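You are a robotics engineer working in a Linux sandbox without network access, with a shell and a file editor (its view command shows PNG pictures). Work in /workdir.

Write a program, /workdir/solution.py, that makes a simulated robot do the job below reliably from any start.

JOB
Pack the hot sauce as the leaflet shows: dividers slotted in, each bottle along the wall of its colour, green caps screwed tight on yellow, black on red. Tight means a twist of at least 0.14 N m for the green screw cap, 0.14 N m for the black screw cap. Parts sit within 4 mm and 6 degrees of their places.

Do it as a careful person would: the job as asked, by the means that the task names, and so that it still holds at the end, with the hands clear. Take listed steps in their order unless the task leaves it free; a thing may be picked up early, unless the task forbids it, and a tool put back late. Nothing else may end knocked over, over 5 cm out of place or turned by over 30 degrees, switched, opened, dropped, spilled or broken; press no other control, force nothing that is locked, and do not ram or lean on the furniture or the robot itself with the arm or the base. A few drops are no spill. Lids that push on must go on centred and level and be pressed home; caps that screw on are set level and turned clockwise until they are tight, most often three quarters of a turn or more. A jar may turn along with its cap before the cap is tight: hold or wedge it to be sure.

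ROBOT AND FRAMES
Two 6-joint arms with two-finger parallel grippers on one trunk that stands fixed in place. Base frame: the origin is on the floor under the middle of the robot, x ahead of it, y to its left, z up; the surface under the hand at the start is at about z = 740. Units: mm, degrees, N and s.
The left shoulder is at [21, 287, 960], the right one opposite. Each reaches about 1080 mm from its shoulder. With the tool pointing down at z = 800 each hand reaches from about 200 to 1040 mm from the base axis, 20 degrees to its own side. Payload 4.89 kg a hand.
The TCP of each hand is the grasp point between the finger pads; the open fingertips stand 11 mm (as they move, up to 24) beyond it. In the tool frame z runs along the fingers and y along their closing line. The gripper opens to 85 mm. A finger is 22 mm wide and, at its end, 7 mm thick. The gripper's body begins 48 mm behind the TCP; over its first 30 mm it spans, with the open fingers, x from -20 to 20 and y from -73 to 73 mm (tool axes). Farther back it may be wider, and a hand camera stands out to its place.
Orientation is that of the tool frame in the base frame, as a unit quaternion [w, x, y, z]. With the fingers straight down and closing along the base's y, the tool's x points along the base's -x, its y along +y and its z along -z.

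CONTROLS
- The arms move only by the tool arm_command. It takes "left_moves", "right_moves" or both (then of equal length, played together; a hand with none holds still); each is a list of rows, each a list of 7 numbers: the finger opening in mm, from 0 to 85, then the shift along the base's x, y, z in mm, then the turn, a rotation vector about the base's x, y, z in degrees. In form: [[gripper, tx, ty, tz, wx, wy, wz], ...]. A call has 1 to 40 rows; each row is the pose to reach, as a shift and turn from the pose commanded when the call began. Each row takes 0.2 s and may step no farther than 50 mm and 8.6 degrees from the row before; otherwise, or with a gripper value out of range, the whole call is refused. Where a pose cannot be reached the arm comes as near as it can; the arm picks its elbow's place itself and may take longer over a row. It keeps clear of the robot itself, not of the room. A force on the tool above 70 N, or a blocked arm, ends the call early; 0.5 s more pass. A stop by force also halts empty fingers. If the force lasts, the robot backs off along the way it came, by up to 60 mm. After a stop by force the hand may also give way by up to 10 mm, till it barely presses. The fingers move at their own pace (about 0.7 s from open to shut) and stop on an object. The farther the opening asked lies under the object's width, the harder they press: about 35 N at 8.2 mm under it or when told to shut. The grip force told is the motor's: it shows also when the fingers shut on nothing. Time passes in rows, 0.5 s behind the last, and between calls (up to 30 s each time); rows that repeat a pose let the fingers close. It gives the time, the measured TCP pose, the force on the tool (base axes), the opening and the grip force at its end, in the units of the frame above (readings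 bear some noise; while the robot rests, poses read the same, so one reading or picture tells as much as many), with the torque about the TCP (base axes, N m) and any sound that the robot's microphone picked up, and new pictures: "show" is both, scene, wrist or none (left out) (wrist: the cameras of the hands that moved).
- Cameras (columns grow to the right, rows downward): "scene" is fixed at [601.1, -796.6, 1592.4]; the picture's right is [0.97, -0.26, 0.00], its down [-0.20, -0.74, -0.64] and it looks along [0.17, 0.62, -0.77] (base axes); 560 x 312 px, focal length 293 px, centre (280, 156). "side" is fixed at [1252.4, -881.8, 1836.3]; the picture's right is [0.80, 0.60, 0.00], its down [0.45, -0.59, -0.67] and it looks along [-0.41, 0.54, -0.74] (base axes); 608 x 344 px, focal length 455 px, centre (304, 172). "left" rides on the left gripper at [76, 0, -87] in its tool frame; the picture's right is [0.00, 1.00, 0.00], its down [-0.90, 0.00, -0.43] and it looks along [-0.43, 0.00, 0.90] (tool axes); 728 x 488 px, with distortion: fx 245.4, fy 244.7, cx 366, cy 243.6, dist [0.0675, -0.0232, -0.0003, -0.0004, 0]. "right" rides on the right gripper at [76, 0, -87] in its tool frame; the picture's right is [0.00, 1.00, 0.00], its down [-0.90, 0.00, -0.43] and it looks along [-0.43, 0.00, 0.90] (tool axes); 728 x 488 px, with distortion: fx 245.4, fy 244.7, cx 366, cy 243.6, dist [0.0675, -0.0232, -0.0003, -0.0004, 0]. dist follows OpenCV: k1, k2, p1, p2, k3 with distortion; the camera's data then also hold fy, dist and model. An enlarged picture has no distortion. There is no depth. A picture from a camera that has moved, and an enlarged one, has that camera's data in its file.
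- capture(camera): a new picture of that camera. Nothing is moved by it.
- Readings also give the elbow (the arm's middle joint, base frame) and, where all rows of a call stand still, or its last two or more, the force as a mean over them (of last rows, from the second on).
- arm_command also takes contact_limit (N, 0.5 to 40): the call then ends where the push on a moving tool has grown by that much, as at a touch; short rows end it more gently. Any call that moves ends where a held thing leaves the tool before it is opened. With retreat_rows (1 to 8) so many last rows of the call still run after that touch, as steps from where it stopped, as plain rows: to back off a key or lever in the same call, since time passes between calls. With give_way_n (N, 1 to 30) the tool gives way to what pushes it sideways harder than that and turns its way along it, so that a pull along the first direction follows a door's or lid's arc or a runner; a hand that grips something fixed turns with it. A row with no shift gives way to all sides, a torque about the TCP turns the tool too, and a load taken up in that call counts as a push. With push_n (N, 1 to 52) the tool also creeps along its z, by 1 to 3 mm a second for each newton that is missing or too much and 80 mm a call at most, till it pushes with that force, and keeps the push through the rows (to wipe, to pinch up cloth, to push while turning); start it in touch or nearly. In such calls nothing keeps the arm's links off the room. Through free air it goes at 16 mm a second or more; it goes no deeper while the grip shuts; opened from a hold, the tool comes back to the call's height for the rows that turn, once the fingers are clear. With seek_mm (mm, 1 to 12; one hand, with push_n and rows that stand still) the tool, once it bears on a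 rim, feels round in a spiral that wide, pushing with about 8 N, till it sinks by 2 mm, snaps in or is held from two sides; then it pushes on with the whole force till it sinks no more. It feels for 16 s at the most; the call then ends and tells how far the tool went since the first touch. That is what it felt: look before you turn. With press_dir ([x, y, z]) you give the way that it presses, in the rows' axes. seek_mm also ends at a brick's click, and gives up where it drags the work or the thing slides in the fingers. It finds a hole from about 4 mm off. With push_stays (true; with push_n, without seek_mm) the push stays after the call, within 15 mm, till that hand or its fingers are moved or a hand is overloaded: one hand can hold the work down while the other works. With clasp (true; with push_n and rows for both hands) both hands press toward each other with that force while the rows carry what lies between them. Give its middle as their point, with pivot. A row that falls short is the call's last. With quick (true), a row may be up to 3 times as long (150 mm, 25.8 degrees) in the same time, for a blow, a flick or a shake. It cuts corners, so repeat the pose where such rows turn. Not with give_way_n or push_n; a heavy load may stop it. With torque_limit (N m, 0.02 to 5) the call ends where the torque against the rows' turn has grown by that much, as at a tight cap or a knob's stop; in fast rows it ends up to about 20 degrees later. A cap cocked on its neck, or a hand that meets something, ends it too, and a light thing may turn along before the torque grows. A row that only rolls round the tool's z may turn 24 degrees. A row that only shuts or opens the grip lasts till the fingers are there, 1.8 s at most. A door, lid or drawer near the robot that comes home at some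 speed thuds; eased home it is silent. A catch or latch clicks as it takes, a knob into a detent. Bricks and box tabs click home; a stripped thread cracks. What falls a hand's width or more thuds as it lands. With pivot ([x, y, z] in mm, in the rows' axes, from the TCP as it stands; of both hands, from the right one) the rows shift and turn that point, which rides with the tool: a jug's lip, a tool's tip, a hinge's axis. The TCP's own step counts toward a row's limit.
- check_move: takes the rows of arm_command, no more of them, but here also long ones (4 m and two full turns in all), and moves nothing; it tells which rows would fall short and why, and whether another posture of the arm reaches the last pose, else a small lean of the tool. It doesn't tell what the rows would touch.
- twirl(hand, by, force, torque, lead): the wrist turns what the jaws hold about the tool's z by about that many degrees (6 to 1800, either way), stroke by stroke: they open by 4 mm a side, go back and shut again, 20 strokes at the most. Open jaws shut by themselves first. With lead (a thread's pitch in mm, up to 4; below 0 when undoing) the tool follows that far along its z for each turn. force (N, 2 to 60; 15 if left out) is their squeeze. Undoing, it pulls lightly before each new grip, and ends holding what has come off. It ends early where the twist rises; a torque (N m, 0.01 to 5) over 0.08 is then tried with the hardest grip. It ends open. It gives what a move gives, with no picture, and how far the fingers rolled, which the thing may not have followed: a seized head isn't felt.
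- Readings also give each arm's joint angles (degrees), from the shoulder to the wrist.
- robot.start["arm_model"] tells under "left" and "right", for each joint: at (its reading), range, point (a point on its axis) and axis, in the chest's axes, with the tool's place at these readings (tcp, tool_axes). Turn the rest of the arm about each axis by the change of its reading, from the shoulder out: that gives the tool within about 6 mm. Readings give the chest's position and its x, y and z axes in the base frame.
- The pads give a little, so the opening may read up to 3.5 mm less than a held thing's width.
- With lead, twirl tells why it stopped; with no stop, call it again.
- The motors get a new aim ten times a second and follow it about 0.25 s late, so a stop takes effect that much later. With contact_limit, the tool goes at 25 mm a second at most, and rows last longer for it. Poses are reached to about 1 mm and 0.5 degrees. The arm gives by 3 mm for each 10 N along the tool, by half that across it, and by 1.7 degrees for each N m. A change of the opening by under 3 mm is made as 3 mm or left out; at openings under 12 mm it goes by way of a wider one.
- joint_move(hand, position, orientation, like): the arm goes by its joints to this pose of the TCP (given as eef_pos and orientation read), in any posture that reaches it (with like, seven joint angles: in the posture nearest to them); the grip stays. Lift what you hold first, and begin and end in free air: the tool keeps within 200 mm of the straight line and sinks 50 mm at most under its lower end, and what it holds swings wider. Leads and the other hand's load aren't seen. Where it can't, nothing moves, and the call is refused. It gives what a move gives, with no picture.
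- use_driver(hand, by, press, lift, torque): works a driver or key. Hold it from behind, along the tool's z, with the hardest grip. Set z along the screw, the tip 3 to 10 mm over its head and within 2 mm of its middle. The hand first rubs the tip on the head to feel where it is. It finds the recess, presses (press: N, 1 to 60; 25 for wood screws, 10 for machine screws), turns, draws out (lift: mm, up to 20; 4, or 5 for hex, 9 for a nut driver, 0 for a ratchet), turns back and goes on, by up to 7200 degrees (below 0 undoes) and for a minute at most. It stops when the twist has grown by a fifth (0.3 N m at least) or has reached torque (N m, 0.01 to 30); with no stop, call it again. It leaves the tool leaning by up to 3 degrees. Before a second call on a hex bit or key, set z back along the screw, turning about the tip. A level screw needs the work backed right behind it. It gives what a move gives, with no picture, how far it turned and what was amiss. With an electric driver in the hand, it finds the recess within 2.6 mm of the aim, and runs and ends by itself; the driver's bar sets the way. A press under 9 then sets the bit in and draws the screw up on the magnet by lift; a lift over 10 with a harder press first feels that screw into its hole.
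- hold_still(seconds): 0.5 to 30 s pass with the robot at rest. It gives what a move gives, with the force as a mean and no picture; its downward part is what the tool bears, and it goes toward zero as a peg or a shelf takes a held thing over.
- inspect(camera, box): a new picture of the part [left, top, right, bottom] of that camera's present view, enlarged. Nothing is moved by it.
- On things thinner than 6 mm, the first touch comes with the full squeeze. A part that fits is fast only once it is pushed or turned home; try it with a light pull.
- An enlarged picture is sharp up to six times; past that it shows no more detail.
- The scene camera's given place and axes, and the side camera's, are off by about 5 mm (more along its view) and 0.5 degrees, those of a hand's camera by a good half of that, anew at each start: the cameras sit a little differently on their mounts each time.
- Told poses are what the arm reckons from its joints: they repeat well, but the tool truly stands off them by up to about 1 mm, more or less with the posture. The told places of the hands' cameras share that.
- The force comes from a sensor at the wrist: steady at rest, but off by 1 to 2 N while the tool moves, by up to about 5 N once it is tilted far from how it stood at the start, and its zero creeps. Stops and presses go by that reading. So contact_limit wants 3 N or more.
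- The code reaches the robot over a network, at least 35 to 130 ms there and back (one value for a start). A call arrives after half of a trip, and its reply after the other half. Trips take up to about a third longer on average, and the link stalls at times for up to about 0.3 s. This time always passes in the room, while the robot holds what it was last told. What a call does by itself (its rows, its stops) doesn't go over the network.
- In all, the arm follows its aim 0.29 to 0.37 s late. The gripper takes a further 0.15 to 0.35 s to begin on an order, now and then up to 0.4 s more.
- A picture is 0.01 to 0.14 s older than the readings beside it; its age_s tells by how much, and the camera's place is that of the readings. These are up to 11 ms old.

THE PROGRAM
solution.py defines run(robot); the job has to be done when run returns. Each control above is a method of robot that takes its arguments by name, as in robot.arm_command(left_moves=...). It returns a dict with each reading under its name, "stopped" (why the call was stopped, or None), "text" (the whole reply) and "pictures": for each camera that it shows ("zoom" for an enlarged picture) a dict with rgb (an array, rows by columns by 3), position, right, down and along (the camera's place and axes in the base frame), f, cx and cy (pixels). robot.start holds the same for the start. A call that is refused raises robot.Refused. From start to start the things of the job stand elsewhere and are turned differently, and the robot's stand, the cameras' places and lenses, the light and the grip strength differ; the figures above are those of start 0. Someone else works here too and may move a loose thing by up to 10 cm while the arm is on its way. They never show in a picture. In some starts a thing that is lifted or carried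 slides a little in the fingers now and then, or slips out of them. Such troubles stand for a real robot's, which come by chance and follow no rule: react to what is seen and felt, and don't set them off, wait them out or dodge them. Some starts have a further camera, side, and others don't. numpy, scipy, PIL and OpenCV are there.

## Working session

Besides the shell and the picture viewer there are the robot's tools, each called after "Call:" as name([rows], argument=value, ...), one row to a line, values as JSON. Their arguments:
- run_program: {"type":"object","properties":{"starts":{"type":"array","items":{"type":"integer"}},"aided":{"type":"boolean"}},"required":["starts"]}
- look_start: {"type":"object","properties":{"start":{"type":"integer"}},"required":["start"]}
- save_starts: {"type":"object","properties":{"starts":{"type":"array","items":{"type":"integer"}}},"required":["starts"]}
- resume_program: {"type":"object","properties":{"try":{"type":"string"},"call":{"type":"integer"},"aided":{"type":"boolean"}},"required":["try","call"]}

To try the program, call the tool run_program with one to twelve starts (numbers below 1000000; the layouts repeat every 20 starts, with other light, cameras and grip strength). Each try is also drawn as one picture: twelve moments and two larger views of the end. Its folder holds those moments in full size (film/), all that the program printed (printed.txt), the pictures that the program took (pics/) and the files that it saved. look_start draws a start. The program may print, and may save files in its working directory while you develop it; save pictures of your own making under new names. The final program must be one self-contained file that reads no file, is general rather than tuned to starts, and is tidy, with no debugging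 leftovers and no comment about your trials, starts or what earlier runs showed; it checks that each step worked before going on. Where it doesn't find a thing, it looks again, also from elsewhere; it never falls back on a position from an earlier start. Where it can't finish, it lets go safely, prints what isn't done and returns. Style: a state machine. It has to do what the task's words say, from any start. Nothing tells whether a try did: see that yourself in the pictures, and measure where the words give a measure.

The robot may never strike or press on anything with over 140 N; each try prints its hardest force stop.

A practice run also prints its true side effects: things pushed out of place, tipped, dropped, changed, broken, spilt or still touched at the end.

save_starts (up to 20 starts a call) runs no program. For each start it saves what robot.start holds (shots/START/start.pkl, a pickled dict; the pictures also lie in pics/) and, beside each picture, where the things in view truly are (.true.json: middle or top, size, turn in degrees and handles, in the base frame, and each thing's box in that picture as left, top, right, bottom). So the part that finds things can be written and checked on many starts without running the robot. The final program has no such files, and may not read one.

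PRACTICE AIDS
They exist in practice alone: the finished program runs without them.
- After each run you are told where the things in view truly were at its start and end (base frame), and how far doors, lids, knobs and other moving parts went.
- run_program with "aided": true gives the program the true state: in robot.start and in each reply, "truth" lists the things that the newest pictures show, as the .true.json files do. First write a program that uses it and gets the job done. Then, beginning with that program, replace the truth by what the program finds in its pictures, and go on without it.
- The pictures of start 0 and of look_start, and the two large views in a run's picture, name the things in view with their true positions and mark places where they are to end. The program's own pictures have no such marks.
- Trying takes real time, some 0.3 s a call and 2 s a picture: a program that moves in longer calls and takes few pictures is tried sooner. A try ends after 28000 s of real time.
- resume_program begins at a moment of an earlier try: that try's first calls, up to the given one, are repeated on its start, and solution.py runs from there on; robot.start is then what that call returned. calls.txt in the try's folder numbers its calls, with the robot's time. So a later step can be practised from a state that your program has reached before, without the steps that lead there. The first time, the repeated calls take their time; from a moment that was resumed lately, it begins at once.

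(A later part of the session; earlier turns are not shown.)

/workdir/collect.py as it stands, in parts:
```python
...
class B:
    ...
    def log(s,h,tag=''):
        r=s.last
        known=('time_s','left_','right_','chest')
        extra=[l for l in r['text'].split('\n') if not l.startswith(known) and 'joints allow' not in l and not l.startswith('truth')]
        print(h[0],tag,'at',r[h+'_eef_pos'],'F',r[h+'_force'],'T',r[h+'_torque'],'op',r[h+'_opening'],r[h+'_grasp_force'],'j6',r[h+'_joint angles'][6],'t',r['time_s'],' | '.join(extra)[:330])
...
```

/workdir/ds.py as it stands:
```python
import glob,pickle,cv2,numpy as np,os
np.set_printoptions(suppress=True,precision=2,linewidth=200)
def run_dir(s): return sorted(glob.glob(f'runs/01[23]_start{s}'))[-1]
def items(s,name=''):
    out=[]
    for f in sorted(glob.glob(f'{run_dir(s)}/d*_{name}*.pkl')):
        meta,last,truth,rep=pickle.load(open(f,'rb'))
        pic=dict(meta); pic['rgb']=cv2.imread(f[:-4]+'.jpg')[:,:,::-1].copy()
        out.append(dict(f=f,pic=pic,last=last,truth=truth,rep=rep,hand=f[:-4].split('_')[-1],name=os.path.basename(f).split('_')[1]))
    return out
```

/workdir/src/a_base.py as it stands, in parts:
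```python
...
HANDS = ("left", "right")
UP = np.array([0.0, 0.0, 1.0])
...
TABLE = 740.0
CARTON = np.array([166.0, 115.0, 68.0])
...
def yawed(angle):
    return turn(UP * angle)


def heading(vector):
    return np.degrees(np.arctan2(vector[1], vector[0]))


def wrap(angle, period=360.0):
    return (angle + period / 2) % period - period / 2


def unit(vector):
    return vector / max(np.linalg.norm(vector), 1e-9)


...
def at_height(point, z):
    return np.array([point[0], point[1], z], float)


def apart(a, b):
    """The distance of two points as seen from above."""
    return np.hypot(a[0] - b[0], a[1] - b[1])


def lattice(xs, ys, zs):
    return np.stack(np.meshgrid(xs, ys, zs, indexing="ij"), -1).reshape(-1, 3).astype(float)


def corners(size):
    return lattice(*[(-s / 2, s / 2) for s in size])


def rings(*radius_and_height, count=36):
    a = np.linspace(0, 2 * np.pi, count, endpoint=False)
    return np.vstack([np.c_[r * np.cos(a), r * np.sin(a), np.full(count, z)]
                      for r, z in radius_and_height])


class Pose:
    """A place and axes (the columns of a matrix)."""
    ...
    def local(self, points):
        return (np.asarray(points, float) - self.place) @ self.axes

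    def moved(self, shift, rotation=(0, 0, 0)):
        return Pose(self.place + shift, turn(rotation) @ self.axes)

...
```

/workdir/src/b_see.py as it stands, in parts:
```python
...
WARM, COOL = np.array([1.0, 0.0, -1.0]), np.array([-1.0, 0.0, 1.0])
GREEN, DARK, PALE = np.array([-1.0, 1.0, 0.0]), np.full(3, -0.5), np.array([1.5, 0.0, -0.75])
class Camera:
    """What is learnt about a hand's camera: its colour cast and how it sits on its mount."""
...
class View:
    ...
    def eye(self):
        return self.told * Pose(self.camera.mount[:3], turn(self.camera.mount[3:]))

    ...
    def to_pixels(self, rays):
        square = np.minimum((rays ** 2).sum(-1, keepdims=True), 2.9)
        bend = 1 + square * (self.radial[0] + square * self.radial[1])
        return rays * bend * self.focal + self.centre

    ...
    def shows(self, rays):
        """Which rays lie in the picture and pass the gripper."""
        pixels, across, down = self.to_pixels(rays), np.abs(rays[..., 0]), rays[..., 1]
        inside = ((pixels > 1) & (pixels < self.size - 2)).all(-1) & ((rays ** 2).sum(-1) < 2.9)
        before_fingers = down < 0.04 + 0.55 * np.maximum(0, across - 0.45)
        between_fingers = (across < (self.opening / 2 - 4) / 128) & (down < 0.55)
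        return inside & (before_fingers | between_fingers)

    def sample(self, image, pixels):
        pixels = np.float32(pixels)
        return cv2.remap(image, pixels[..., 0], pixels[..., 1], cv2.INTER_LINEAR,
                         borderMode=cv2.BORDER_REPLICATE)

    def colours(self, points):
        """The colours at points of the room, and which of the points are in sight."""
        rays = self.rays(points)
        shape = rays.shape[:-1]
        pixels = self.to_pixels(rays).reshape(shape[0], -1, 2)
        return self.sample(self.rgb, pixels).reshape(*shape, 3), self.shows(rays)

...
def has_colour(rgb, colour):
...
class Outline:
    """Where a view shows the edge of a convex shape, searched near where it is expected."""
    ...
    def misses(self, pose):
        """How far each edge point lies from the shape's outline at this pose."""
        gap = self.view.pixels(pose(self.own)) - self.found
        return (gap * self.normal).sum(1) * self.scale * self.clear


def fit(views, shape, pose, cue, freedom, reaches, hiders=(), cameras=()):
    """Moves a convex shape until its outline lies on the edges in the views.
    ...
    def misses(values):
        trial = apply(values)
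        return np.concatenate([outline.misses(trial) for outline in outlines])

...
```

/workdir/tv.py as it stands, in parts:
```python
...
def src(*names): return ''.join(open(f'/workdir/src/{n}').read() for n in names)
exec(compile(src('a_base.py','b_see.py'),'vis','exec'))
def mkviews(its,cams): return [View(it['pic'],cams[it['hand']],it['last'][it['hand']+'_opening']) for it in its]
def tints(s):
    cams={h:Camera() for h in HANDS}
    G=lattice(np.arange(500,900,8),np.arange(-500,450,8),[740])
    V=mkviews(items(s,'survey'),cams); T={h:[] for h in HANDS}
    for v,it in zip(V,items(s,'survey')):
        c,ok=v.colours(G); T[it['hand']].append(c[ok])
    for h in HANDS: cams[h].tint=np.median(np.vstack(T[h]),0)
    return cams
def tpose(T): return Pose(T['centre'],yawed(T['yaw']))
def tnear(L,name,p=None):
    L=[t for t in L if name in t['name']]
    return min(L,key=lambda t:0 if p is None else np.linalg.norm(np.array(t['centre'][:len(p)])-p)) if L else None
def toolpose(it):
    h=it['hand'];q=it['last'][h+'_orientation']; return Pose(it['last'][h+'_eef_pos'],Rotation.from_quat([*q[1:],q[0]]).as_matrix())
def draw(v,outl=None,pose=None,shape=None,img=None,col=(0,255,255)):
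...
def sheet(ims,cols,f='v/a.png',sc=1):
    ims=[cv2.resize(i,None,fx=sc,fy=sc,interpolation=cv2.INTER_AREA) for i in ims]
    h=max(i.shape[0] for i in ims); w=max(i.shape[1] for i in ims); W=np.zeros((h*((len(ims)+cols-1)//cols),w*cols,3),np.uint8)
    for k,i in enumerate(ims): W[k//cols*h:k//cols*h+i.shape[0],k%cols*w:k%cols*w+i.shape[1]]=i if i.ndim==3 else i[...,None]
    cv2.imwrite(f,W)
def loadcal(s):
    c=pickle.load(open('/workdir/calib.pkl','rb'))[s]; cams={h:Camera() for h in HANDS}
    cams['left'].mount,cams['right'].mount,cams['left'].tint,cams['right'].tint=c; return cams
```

View /workdir/v/a.png

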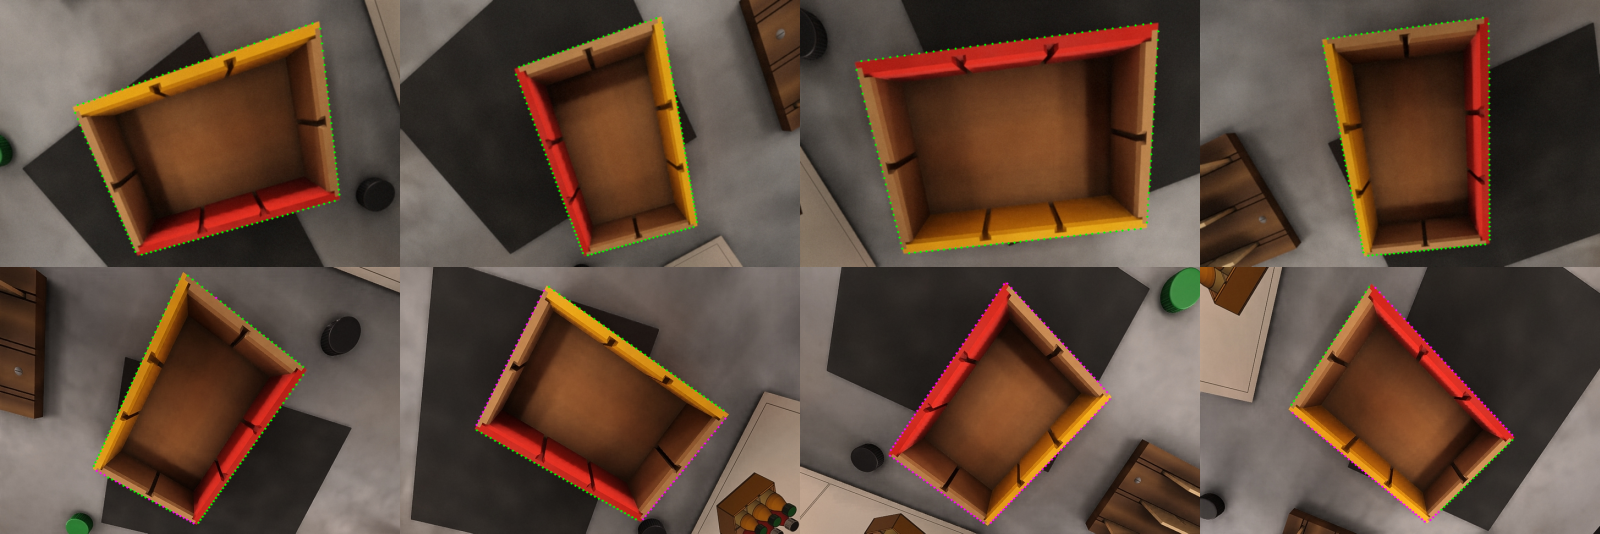

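```bash
cd /workdir
cat > t1.py <<'E'
from tv import *
out={}
for s in range(12):
    cams=tints(s); r=[]
    for h in HANDS:
        its=[i for i in items(s,'calib')+items(s,'survey') if i['hand']==h]; C=tpose(tnear(its[0]['truth'],'carton'))
        V=mkviews(its,cams)
        P,q=fit(V,corners(CARTON),C.moved([2,-2,0],[0,0,1]),WARM,[10,10,.3,1,1,5],[10,6,3,1.5],cameras=[cams[h]])
        r+=[P.place-C.place,round(wrap(P.yaw-C.yaw),1),round(q,2),cams[h].mount]
    print(s,*r)
    out[s]=(cams['left'].mount,cams['right'].mount,cams['left'].tint,cams['right'].tint)
pickle.dump(out,open('calib.pkl','wb'))
E
python3 t1.py
cat > t3.py <<'E'
from tv import *
# leaflet by triangulated features
def cloud(views):
    sift=cv2.SIFT_create(1200); F=[]
    for v in views:
        k,d=sift.detectAndCompute(cv2.cvtColor(v.raw,cv2.COLOR_RGB2GRAY),None)
        p=np.array([x.pt for x in k]); r=(p-v.centre)/v.focal; u=r.copy()
        for _ in range(8):
            sq=np.minimum((u**2).sum(1,keepdims=True),2.9); u=r/(1+sq*(v.radial[0]+sq*v.radial[1]))
        ok=v.shows(u); ray=np.c_[u,np.ones(len(u))]@v.eye.axes.T
        F.append((v.eye.place,(ray/np.linalg.norm(ray,axis=1,keepdims=True))[ok],d[ok]))
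    pts=[]
    for i,(c1,r1,d1) in enumerate(F):
        for c2,r2,d2 in F[:i]:
            m=[(a.queryIdx,a.trainIdx) for a,b in cv2.BFMatcher().knnMatch(d1,d2,2) if a.distance<.8*b.distance]
            if not m: continue
            a,b=r1[[x[0] for x in m]],r2[[x[1] for x in m]]; n=np.cross(a,b); nn=(n*n).sum(1)+1e-9
            t1=(np.cross(c2-c1,b)*n).sum(1)/nn; t2=(np.cross(c2-c1,a)*n).sum(1)/nn
            p1,p2=c1+a*t1[:,None],c2+b*t2[:,None]
            ok=(np.linalg.norm(p1-p2,axis=1)<4)&(t1>100)&(t2>100)&(nn>.05)
            pts+=list((p1+p2)[ok]/2)
    return np.array(pts)
ims=[]
for s in range(12):
    cams=loadcal(s); V=mkviews(items(s,'survey'),cams); t0=time.time(); P=cloud(V); P=P[(P[:,2]>750)&(P[:,2]<1150)]
    rng=np.random.default_rng(0); best=[]
    for _ in range(400):
        a,b,c=P[rng.choice(len(P),3)]; n=unit(np.cross(b-a,c-a))
        if not .1<abs(n[2])<.8: continue
        i=np.flatnonzero(abs((P-a)@n)<4)
        if len(i)>len(best): best=i
    Q=P[best]; c=Q.mean(0); n=np.linalg.svd(Q-c)[2][2]; n*=np.sign(n[2]); e=unit(np.cross(UP,n)); u=np.cross(n,e)
    foot=c-u*(c[2]-740)/u[2]
    print(s,len(P),len(Q),'lean',round(np.degrees(np.arccos(n[2])),1),'yaw',round(heading(-n),1),'foot',foot,'e',np.percentile((Q-c)@e,[0,2,98,100]),'z',np.percentile(Q[:,2],[0,2,98,100]),round(time.time()-t0,1))
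    if s in(0,3,6,11):
        G=foot+np.arange(-250,250,1.5)[None,:,None]*e+np.arange(420,-30,-1.5)[:,None,None]*u
        acc=[]
        for v in V:
            cc,ok=v.colours(G); cc[~ok]=np.nan; acc.append(cc)
        ims.append(np.clip(np.nan_to_num(np.nanmedian(acc,0))[...,::-1]*120,0,255).astype(np.uint8))
sheet(ims,4)
E
python3 t3.py 2>/dev/null
```

```text
0 [-0.09  0.8  -0.  ] 0.2 0.99 [-1.27 -1.53 -0.88 -0.05 -0.06  0.11] [0.05 0.99 0.03] 0.1 1.0 [ 1.16 -0.48  2.85  0.08  0.07  0.33]
1 [0.32 0.88 0.01] 0.5 1.0 [-3.83  1.57  0.37 -0.11 -0.03  0.01] [-0.29  0.18  0.05] 0.6 1.0 [-1.2  -2.78  3.8   0.02 -0.06  0.37]
2 [ 0.18 -0.36 -0.02] 0.4 1.0 [ 1.22  0.85 -2.78 -0.21  0.55  0.31] [0.86 0.07 0.06] 0.4 1.0 [-3.33 -0.35  6.7  -0.17  0.17  0.16]
3 [ 0.41  0.19 -0.02] 0.5 1.0 [-1.92 -2.43 -1.54 -0.24  0.14 -0.23] [0.88 0.63 0.01] 0.4 1.0 [ 1.62 -1.47  0.9   0.02  0.18  0.12]
4 [ 0.42  0.16 -0.  ] 0.3 0.94 [ 2.11  2.32  0.36 -0.24  0.   -0.05] [-0.48  0.52  0.07] 0.4 1.0 [ 2.04  1.51  7.82  0.12 -0.02  0.01]
5 [-0.2   0.18 -0.  ] -0.3 0.99 [-1.41 -2.87 -1.27 -0.07  0.07 -0.04] [0.97 0.05 0.06] -0.4 1.0 [ 0.98 -1.21  5.35 -0.14  0.2   0.09]
6 [ 0.45 -0.61  0.02] -0.2 0.95 [-0.58 -0.67  1.27 -0.2  -0.07 -0.25] [-0.12 -0.58  0.03] -0.0 1.0 [-2.18  1.94  3.32  0.16  0.31  0.08]
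7 [-0.18 -0.22 -0.06] -0.5 0.94 [ 1.4  -0.01 -4.93  0.01  0.4  -0.13] [-0.59 -0.33 -0.01] -0.5 1.0 [-0.83  2.85  0.05 -0.11  0.07  0.36]
8 [0.54 0.4  0.04] 0.6 1.0 [ 2.58 -0.17  3.78 -0.11 -0.02 -0.11] [ 0.38  0.56 -0.  ] 0.4 1.0 [-0.87  0.27  0.13 -0.11 -0.01 -0.07]
9 [ 0.07 -1.25 -0.01] 0.2 1.0 [-0.48  2.97  0.77  0.02  0.07  0.2 ] [-0.91 -0.71  0.01] 0.1 1.0 [-0.92  1.73  1.98 -0.15  0.13 -0.13]
10 [-0.27 -0.74 -0.03] 0.2 1.0 [-1.12  1.67 -3.72  0.05  0.05 -0.02] [-0.05 -1.83 -0.04] 0.2 1.0 [-0.51  1.15 -3.65 -0.23  0.11  0.13]
11 [-0.06 -0.26  0.07] 0.2 1.0 [-1.14 -1.15  6.01  0.05  0.14  0.28] [-1.52 -0.9   0.04] 0.0 0.97 [-4.28 -1.68  4.13 -0.04  0.31  0.21]
0 291 179 lean 60.0 yaw 7.6 foot [972.06 -31.61 740.  ] e [-175.03 -154.81  184.83  207.86] z [750.71 759.18 988.86 999.07] 0.5
1 779 634 lean 60.0 yaw 8.2 foot [864.41 122.02 740.  ] e [-177.7  -148.4   206.99  234.93] z [ 750.49  752.78  992.05 1007.09] 0.6
2 496 361 lean 59.7 yaw -0.6 foot [895.42 -12.41 740.  ] e [-171.42 -160.24  179.65  211.85] z [752.31 756.15 988.43 997.04] 0.5
3 527 420 lean 59.9 yaw -10.7 foot [934.14 -17.87 740.  ] e [-180.34 -123.64  182.83  221.33] z [750.32 756.3  954.39 975.14] 0.5
4 567 440 lean 60.4 yaw 6.7 foot [920.51  94.09 740.  ] e [-158.53 -136.46  178.83  253.57] z [ 753.88  758.08  990.28 1001.88] 0.5
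5 569 449 lean 59.9 yaw 4.4 foot [ 879.84 -143.34  740.  ] e [-166.59 -153.21  175.85  222.26] z [753.13 756.87 990.28 999.92] 0.5
6 780 672 lean 59.9 yaw -8.5 foot [812.84 -80.94 740.  ] e [-170.01 -142.85  181.39  239.56] z [ 751.09  757.75  992.29 1001.29] 0.5
7 654 526 lean 60.1 yaw -0.8 foot [896.47 128.83 740.  ] e [-173.36 -146.88  169.62  202.83] z [ 756.53  760.08  993.5  1002.22] 0.5
8 410 328 lean 60.1 yaw -15.9 foot [914.68 -13.19 740.  ] e [-214.17 -143.05  171.06  195.49] z [750.35 755.41 956.   972.74] 0.5
9 715 592 lean 59.9 yaw 2.1 foot [768.57  82.92 740.  ] e [-196.99 -188.16  187.11  210.58] z [ 751.17  758.81  993.95 1001.15] 0.5
10 770 666 lean 60.0 yaw 4.3 foot [815.36  16.6  740.  ] e [-197.   -157.45  176.05  222.08] z [751.46 756.06 992.75 998.99] 0.5
11 350 264 lean 59.9 yaw 0.4 foot [ 951.91 -177.09  740.  ] e [-169.61 -149.78  128.21  282.15] z [751.46 754.46 989.01 998.97] 0.5
```

View /workdir/v/a.png

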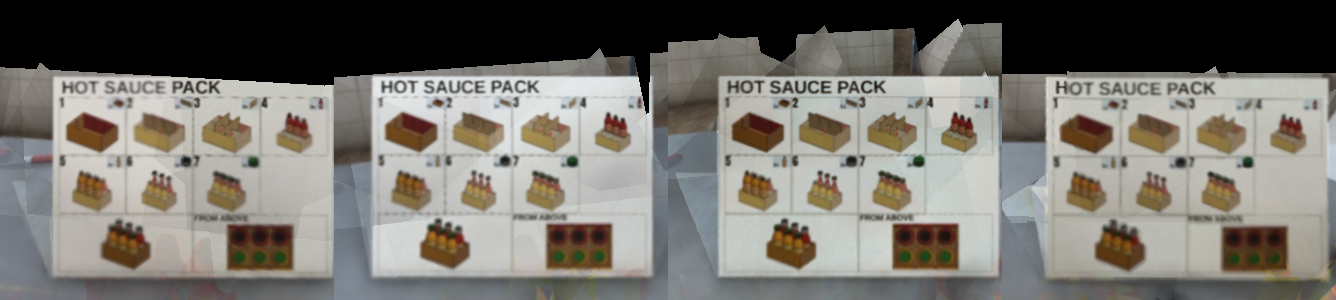

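```bash
cd /workdir
cat > src/c_find.py <<'E'


# ---------------------------------------------------------------- finding things

class Chart:
    """Several views laid over each other on level grids, as if seen from above."""

    def __init__(self, views, centre=(680, 0), half=(450, 750), step=2.5):
        self.views, self.step = views, step
        self.xs, self.ys = (np.arange(c - h, c + h, step) for c, h in zip(centre, half))

    def points(self, z):
        return lattice(self.xs, self.ys, [z]).reshape(len(self.xs), len(self.ys), 3)

    def layer(self, z, *features):
        """The mean over the views of each feature of the colours at this height."""
        points = self.points(z)
        total, count = np.zeros((len(features), *points.shape[:2]), np.float32), 0
        for view in self.views:
            rgb, seen = view.colours(points)
            total += [feature(rgb) * seen for feature in features]
            count = count + seen
        self.count = count
        return total / np.maximum(count, min(2, len(self.views))).astype(np.float32)

    def colour(self, z, *colours):
        return self.layer(z, *[lambda rgb, c=c: has_colour(rgb, c) for c in colours])

    def mean(self, image, inside, extent):
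        """Averages round each cell over the offsets (x, y) for which inside holds."""
        span = np.arange(-int(extent / self.step), int(extent / self.step) + 1) * self.step
        kernel = np.float32(inside(*np.meshgrid(span, span, indexing="ij")))
        return cv2.filter2D(np.float32(image), -1, kernel / kernel.sum())

    def disc(self, image, radius, inner=-1):
        return self.mean(image, lambda x, y: (np.hypot(x, y) <= radius) & (np.hypot(x, y) > inner), radius)

    def bar(self, image, yaw, length, width, along=0.0, across=0.0):
        c, s = np.cos(np.radians(yaw)), np.sin(np.radians(yaw))

        def inside(x, y):
            edge = np.maximum(np.abs(c * x + s * y - along) - length / 2,
                              np.abs(c * y - s * x - across) - width / 2)
            return np.clip(0.5 - edge / self.step, 0, 1)

        return self.mean(image, inside, np.hypot(abs(along) + length / 2, abs(across) + width / 2) + 3)

    def peaks(self, score, least, spacing):
        """The best cells, as (score, place, index), no two nearer than spacing."""
        score, grid, found = score.copy(), self.points(0), []
        while score.max() > least and len(found) < 12:
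            index = np.unravel_index(score.argmax(), score.shape)
            found.append((score[index], grid[index], index))
            score[np.linalg.norm(grid - grid[index], axis=-1) < spacing] = -np.inf
        return found


def learn_tint(camera, views):
    """Takes the table's grey as the camera's white."""
    table = lattice(np.arange(500, 900, 8), np.arange(-500, 450, 8), [TABLE])
    camera.tint = np.median(np.vstack([view.sample(view.raw, view.pixels(table)[None])[0][
        view.shows(view.rays(table))] for view in views]), 0)


def find_board(views):
    """The leaflet's leaning board as a cloud of points, from features that views share."""
    sift, features = cv2.SIFT_create(1200), []
    for view in views:
        keys, marks = sift.detectAndCompute(cv2.cvtColor(view.raw, cv2.COLOR_RGB2GRAY), None)
        if len(keys) < 10:
            continue
        pixels = np.array([key.pt for key in keys])
        rays = (pixels - view.centre) / view.focal
        for _ in range(10):
            rays += 0.8 * (pixels - view.to_pixels(rays)) / view.focal
        seen = view.shows(rays)
        rays = np.c_[rays, np.ones(len(rays))] @ view.eye.axes.T
        features.append((view.eye.place, (rays / np.linalg.norm(rays, axis=1)[:, None])[seen], marks[seen]))
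    cloud = []
    for k, (eye_a, rays_a, marks_a) in enumerate(features):
        for eye_b, rays_b, marks_b in features[:k]:
            for pair in cv2.BFMatcher().knnMatch(marks_a, marks_b, 2):
                if len(pair) == 2 and pair[0].distance < 0.8 * pair[1].distance:
                    a, b = rays_a[pair[0].queryIdx], rays_b[pair[0].trainIdx]
                    depth, miss = np.linalg.lstsq(np.c_[a, -b], eye_b - eye_a, rcond=None)[:2]
                    if a @ b < 0.97 and miss[0] < 16 and depth.min() > 100:
                        cloud.append(eye_a + a * depth[0])
    cloud = np.array([p for p in cloud if TABLE + 10 < p[2] < TABLE + 400]).reshape(-1, 3)
    board, chance = cloud[:0], np.random.default_rng(0)
    for _ in range(500 if len(cloud) > 3 else 0):
        a, b, c = cloud[chance.choice(len(cloud), 3, replace=False)]
        normal = unit(np.cross(b - a, c - a))
        near = cloud[np.abs((cloud - a) @ normal) < 4]
        if 0.1 < abs(normal[2]) < 0.8 and len(near) > len(board):
            board = near
    if len(board) < 40:
        return None
    normal = np.linalg.svd(board - board.mean(0), full_matrices=False)[2][2]
    level = unit(np.cross(UP, normal * np.sign(normal[2])))
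    slope = np.cross(normal * np.sign(normal[2]), level)
    frame = Pose(board.mean(0), np.c_[level, slope, np.cross(level, slope)])
    low, high = np.percentile(frame.local(board), (1.5, 98.5), axis=0)
    foot = (TABLE - frame.place[2]) / slope[2]
    return frame(lattice(np.arange(low[0] - 40, high[0] + 40, 4), np.arange(foot - 3, high[1] + 45, 4), [0]))


def find_carton(views):
    """The carton's rough pose; its y axis points to the red wall."""
    chart = Chart(views, step=4.0)
    red, yellow, tan = chart.colour(TABLE + CARTON[2], "red", "yellow", "tan")
    coloured, best = red + yellow + tan, (0.25, None)
    length, width = CARTON[:2]
    for yaw in range(0, 360, 5):
        walls = np.minimum(chart.bar(red, yaw, length, 6, 0, width / 2 - 4),
                           chart.bar(yellow, yaw, length, 6, 0, 4 - width / 2))
        ends = np.minimum(*[chart.bar(tan, yaw, 6, width - 20, k * (length / 2 - 4)) for k in (-1, 1)])
        beyond = sum(chart.bar(coloured, yaw, length, 6, 0, k * (width / 2 + 8)) for k in (-1, 1))
        score = 0.7 * walls + 0.3 * ends - 0.1 * beyond
        for value, place, _ in chart.peaks(score, best[0], np.inf):
            best = (value, Pose(at_height(place, TABLE + 3 + CARTON[2] / 2), yawed(yaw)))
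    return best[1]


def find_standing_bottles(chart, colour):
    """Places where a bottle of this colour rises above everything low, best first."""
    shoulder, neck = (chart.colour(TABLE + z, colour)[0] for z in (105, 126))
    score = np.minimum(chart.disc(shoulder, 15), chart.disc(neck, 10) + 0.15)
    return [(value, place) for value, place, _ in chart.peaks(score, 0.55, 45)]


def find_caps(chart, colour):
    """Places of cap-sized spots of this colour on the table, best first."""
    z = TABLE + 10
    if colour == "green":
        spot = chart.colour(z, "green")[0]
    else:
        shade, grey = chart.layer(z, lambda rgb: np.log(rgb.max(-1) + 0.03), lambda rgb: has_colour(rgb, "grey"))
        levels = np.uint8(np.clip(180 + 60 * shade, 0, 255))
        around = (cv2.medianBlur(levels, int(40 / chart.step) * 2 + 1) - 180.0) / 60
        spot = np.clip((around - shade) / 0.8, 0, 1) * grey * (chart.count > 0)
    score = chart.disc(spot, 11) - chart.disc(spot, 32, 24)
    return [(value, place) for value, place, _ in chart.peaks(score, 0.2, 30)]
E
sed -i "s/src('a_base.py','b_see.py')/src('a_base.py','b_see.py','c_find.py')/" tv.py
cat >> tv.py <<'E'
def alltruth(s): return list({(t['name'],tuple(t['centre'])):t for it in items(s,'survey') for t in it['truth']}.values())
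E
cat > t4.py <<'E'
from tv import *
for s in range(12):
    cams={h:Camera() for h in HANDS}; its=items(s,'survey'); V=mkviews(its,cams); T=alltruth(s); t0=time.time()
    for h in HANDS: learn_tint(cams[h],[v for v in V if v.camera is cams[h]])
    C=find_carton(V); t=tpose(tnear(T,'carton')); t1=time.time()
    B=find_board(V); ch=Chart(V)
    print(s,'carton',C.place-t.place,wrap(C.yaw-t.yaw).round(),round(t1-t0,1),round(time.time()-t1,1))
    for kind,col,fn in (('bottle','red',find_standing_bottles),('bottle','yellow',find_standing_bottles),('cap','green',find_caps),('cap','black',find_caps)):
        L=[]
        for v,p in fn(ch,col)[:7]:
            d=min(apart(p,t['centre']) for t in T if kind in t['name'] and col in t['name'])
            L.append(f'{v:.2f}/{d:.0f}' if d<12 else f'[{v:.2f} {p[0]:.0f},{p[1]:.0f}{"B" if np.hypot(*(B[:,:2]-p[:2]).T).min()<10 else ""}]')
        print('   ',col,*L)
E
python3 t4.py
```

```text
0 carton [1. 1. 0.] -2.0 1.8 0.5
    red 1.00/3 0.99/2 0.95/2
    yellow 0.95/11 0.88/8 0.86/6
    green 1.00/2 1.00/3 1.00/2
    black 0.93/6 0.89/11 0.87/1 [0.81 1018,658] [0.77 522,-750] [0.76 640,-30] [0.73 518,655]
1 carton [-2.  4.  0.] 3.0 1.8 0.7
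    red 1.00/4 0.95/2 0.95/8
    yellow 0.92/7 0.90/10 [0.82 600,-42] [0.71 450,-178] [0.65 598,-88] [0.65 605,2]
    green 1.00/4 1.00/6 0.97/4 [0.33 1102,-125] [0.21 1102,-18] [0.20 1105,218]
    black 0.95/5 0.94/10 0.91/6 [0.83 458,-708] [0.82 975,702] [0.80 455,698] [0.79 720,118]
2 carton [-5. -3.  0.] 1.0 1.8 0.6
    red 0.99/11 0.99/11 0.99/12
    yellow [0.95 788,-498] 0.91/10 [0.90 520,-222] [0.67 580,8] [0.56 590,52]
    green 0.98/4 0.98/4 0.97/7 [0.45 1128,-132] [0.30 1128,-368] [0.23 922,-172B] [0.20 920,-140B]
    black 0.97/3 0.95/5 0.93/7 [0.84 482,-708] [0.83 485,690] [0.81 590,-120] [0.80 768,-120]
3 carton [0. 1. 0.] -2.0 1.7 0.6
    red 0.95/8 0.94/2 0.82/8 [0.71 638,12]
    yellow 0.95/4 0.93/1 0.92/9 [0.62 758,20]
    green 1.00/2 1.00/4 1.00/3 [0.20 940,-175B]
    black 0.97/4 0.95/4 0.91/8 [0.84 490,-750] [0.81 485,652] [0.73 492,710] [0.70 595,68]
4 carton [-4. -3.  0.] 0.0 1.7 0.5
    red 0.98/10 0.97/10 0.94/9
    yellow 0.95/6 0.94/7 0.85/10
    green 1.00/8 1.00/2 0.84/5
    black 0.99/8 0.97/4 0.90/10 [0.84 480,-658] [0.83 1072,748] [0.70 590,-68] [0.68 488,-715]
5 carton [ 1. -2.  0.] -2.0 1.7 0.6
    red 1.00/9 0.97/1 0.94/9
    yellow 0.97/2 0.85/3 0.67/11
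    green 1.00/2 1.00/3 0.66/6 [0.27 1122,-202] [0.27 1128,-428]
    black 0.95/3 0.94/5 0.93/5 [0.85 455,602] [0.78 458,692] [0.77 555,15] [0.77 1105,-168]
6 carton [-4. -1.  0.] -1.0 1.7 0.6
    red 0.95/10 [0.92 732,-425] 0.90/7
    yellow 0.93/7 [0.87 515,-398] 0.73/10 [0.70 610,38]
    green 1.00/4 1.00/6 1.00/5
    black 0.95/3 0.94/3 0.92/3 [0.90 422,660] [0.82 498,60] [0.73 668,-168] [0.72 492,-162]
7 carton [-6. -4.  0.] -2.0 1.8 0.6
    red 0.97/10 0.90/9 0.87/8
    yellow [0.95 612,-358] [0.93 790,-398] 0.74/11 [0.65 628,68]
    green 0.99/5 0.97/5 0.97/7 [0.45 1128,-140] [0.43 1128,-32] [0.25 1128,200] [0.22 922,-15B]
    black 0.95/7 0.95/9 [0.88 505,408] [0.84 480,-652] [0.81 590,160] [0.74 1018,748] [0.73 590,-68]
8 carton [-1. -3.  0.] -0.0 1.8 0.5
    red 0.97/6 [0.95 955,-442] 0.90/11
    yellow [0.92 760,-502] [0.90 508,-412] [0.89 765,-402]
    green 1.00/4 0.86/4 0.76/2 [0.29 1115,-105] [0.25 1122,-345] [0.22 922,-98B] [0.21 912,-128B]
    black 0.99/2 [0.98 485,-750] 0.95/2 0.93/7 [0.86 595,-122] [0.83 770,68] [0.81 485,655]
9 carton [-2. -1.  0.] 1.0 1.7 0.5
    red [0.95 608,-35] 0.94/9 0.94/8 [0.91 648,-385] [0.71 608,-80] [0.69 610,10]
    yellow 0.96/10 0.91/11 0.88/9 [0.77 518,-18] [0.71 518,-62]
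    green 1.00/7 1.00/9 0.99/5
    black 0.96/2 0.95/9 0.92/3 [0.92 415,-710] [0.85 492,115] [0.80 500,-115] [0.74 670,115]
10 carton [ 0. -4.  0.] 0.0 1.7 0.6
    red 0.94/10 0.87/6 0.77/8
    yellow 0.87/8 [0.81 538,-102] [0.63 442,32]
    green 1.00/4 0.99/5 0.98/1 [0.24 850,-130B] [0.23 848,-72B]
    black 0.92/0 0.92/10 0.86/8 [0.83 418,-655] [0.75 418,-720] [0.70 492,158] [0.65 670,-68]
11 carton [-1. -4.  0.] 1.0 1.8 0.5
    red [0.97 968,-450] [0.96 538,-395] [0.94 678,-428]
    yellow 0.98/9 0.97/9 [0.95 875,-345]
    green 1.00/5 0.89/8 0.33/7
    black 0.94/6 0.88/5 [0.84 818,-220] 0.79/6 [0.75 648,-220] [0.71 518,610] [0.70 712,18]
```

```bash
cd /workdir && cat > t5.py <<'E'
from tv import *
# bottle profile + foil radius + cap radius from close views
ims=[]
s=7; cams=loadcal(s)
it=items(s,'survey')[1]
for s in (0,2,5,7,8):
    cams=loadcal(s); R=[];E=[]
    for it in items(s,'bottleover'):
        v=mkviews([it],cams)[0]; t=tnear(it['truth'],'bottle',toolpose(it).place[:2]); P=Pose([*t['centre'][:2],880])
        Q,q=fit([v],rings((9,0)),P,COOL,[5,5,0,0,0,0],[3,1.5]); o=Outline(v,rings((9,0)),Q,COOL,1.5,[]); R.append(9-np.median(o.misses(Q))); E.append(Q.place[:2]-P.place[:2])
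    print(s,'foil',np.array(R),np.array(E).ravel()); R=[];E=[]
    for it in items(s,'capover'):
        v=mkviews([it],cams)[0]; t=tnear(it['truth'],'cap',toolpose(it).place[:2]); P=Pose([*t['centre'][:2],748.5]); cue=GREEN if 'green' in t['name'] else DARK
        if apart(P.place,toolpose(it).place)>5: continue
        sh=rings((15,-8.5),(15,7.5),(14,8.5))
        Q,q=fit([v],sh,P,cue,[5,5,0,0,0,0],[3,1.5]); o=Outline(v,sh,Q,cue,1.5,[]); R.append(15-np.median(o.misses(Q))); E.append([*(Q.place[:2]-P.place[:2]),q])
        if s==2: ims.append(draw(v,o,Q))
    print(s,'cap',np.array(R),np.array(E).ravel())
# side profile
s=5;cams=loadcal(s);its=items(s,'survey');v=mkviews(its,cams)[1]
c=np.array([491,-513,740.]); d=unit(at_height(c-v.eye.place,0)); e=np.cross(UP,d)
G=c+np.arange(-60,60,.4)[None,:,None]*e+np.arange(170,-24,-.4)[:,None,None]*UP
im=np.clip(v.colours(G)[0][...,::-1]*120,0,255).astype(np.uint8).copy()
for z in range(0,150,10): cv2.putText(im,'_%d'%z,(0,int((170-z)/.4)),0,.4,(255,255,0))
sheet(ims[:1]+ims[3:4]+[im],3,sc=.8)
E
python3 t5.py
```

```text
0 foil [8.28 8.25 8.26 8.28 8.33] [ 1.05 -0.11  0.77 -0.07  1.08 -0.07  0.76  0.02  0.61  0.21]
0 cap [14.73 14.88 14.84 14.76 14.87] [ 0.7   0.24  0.94 -0.06  0.26  0.94  0.35  0.66  0.95 -0.07  0.57  0.97  0.73  0.17  1.  ]
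2 foil [8.28 8.26 8.28 8.22 8.32 8.3 ] [ 0.95 -0.05  1.68 -0.24  0.48  0.37  0.69 -0.05  1.34 -0.16  1.41 -0.24]
2 cap [14.84 14.73 14.87 14.75 14.83] [-0.59 -0.52  0.87  0.89 -0.17  0.97 -0.62  0.    0.97 -0.01  0.78  0.88  0.05  0.19  0.95]
5 foil [8.26 8.21 8.26 8.31 8.24 8.28] [ 0.94 -0.09  1.75  0.1   2.31 -0.23  1.74  0.14  1.97 -0.36  2.03  0.45]
5 cap [14.79 14.85 14.86 14.75 14.84] [ 0.5   0.39  0.95  1.07  0.19  0.98  1.36  0.33  0.9  -0.02 -0.01  1.    1.66 -0.46  0.98]
7 foil [8.26 8.2  8.26 8.22 8.26 8.25] [ 0.27 -0.44  0.09 -0.28 -0.16 -0.4  -0.67 -0.42  0.07 -0.46 -0.13 -0.51]
7 cap [14.68 14.68 14.73 14.7  14.86 14.65] [-0.73 -0.65  0.91 -0.75 -0.11  0.88 -0.59  0.53  0.95 -0.16 -0.55  0.95 -0.89 -0.89  0.85  0.6  -0.26  0.94]
8 foil [8.22 8.31 8.21 8.23 8.21] [ 0.46 -0.23  0.33  0.19  0.37 -0.14  0.67 -0.04  0.39 -0.1 ]
8 cap [14.78 14.75 14.77 14.78] [ 0.17  0.79  0.89  0.02  0.33  0.97 -0.08  0.55  0.82 -0.06  0.49  0.94]
```

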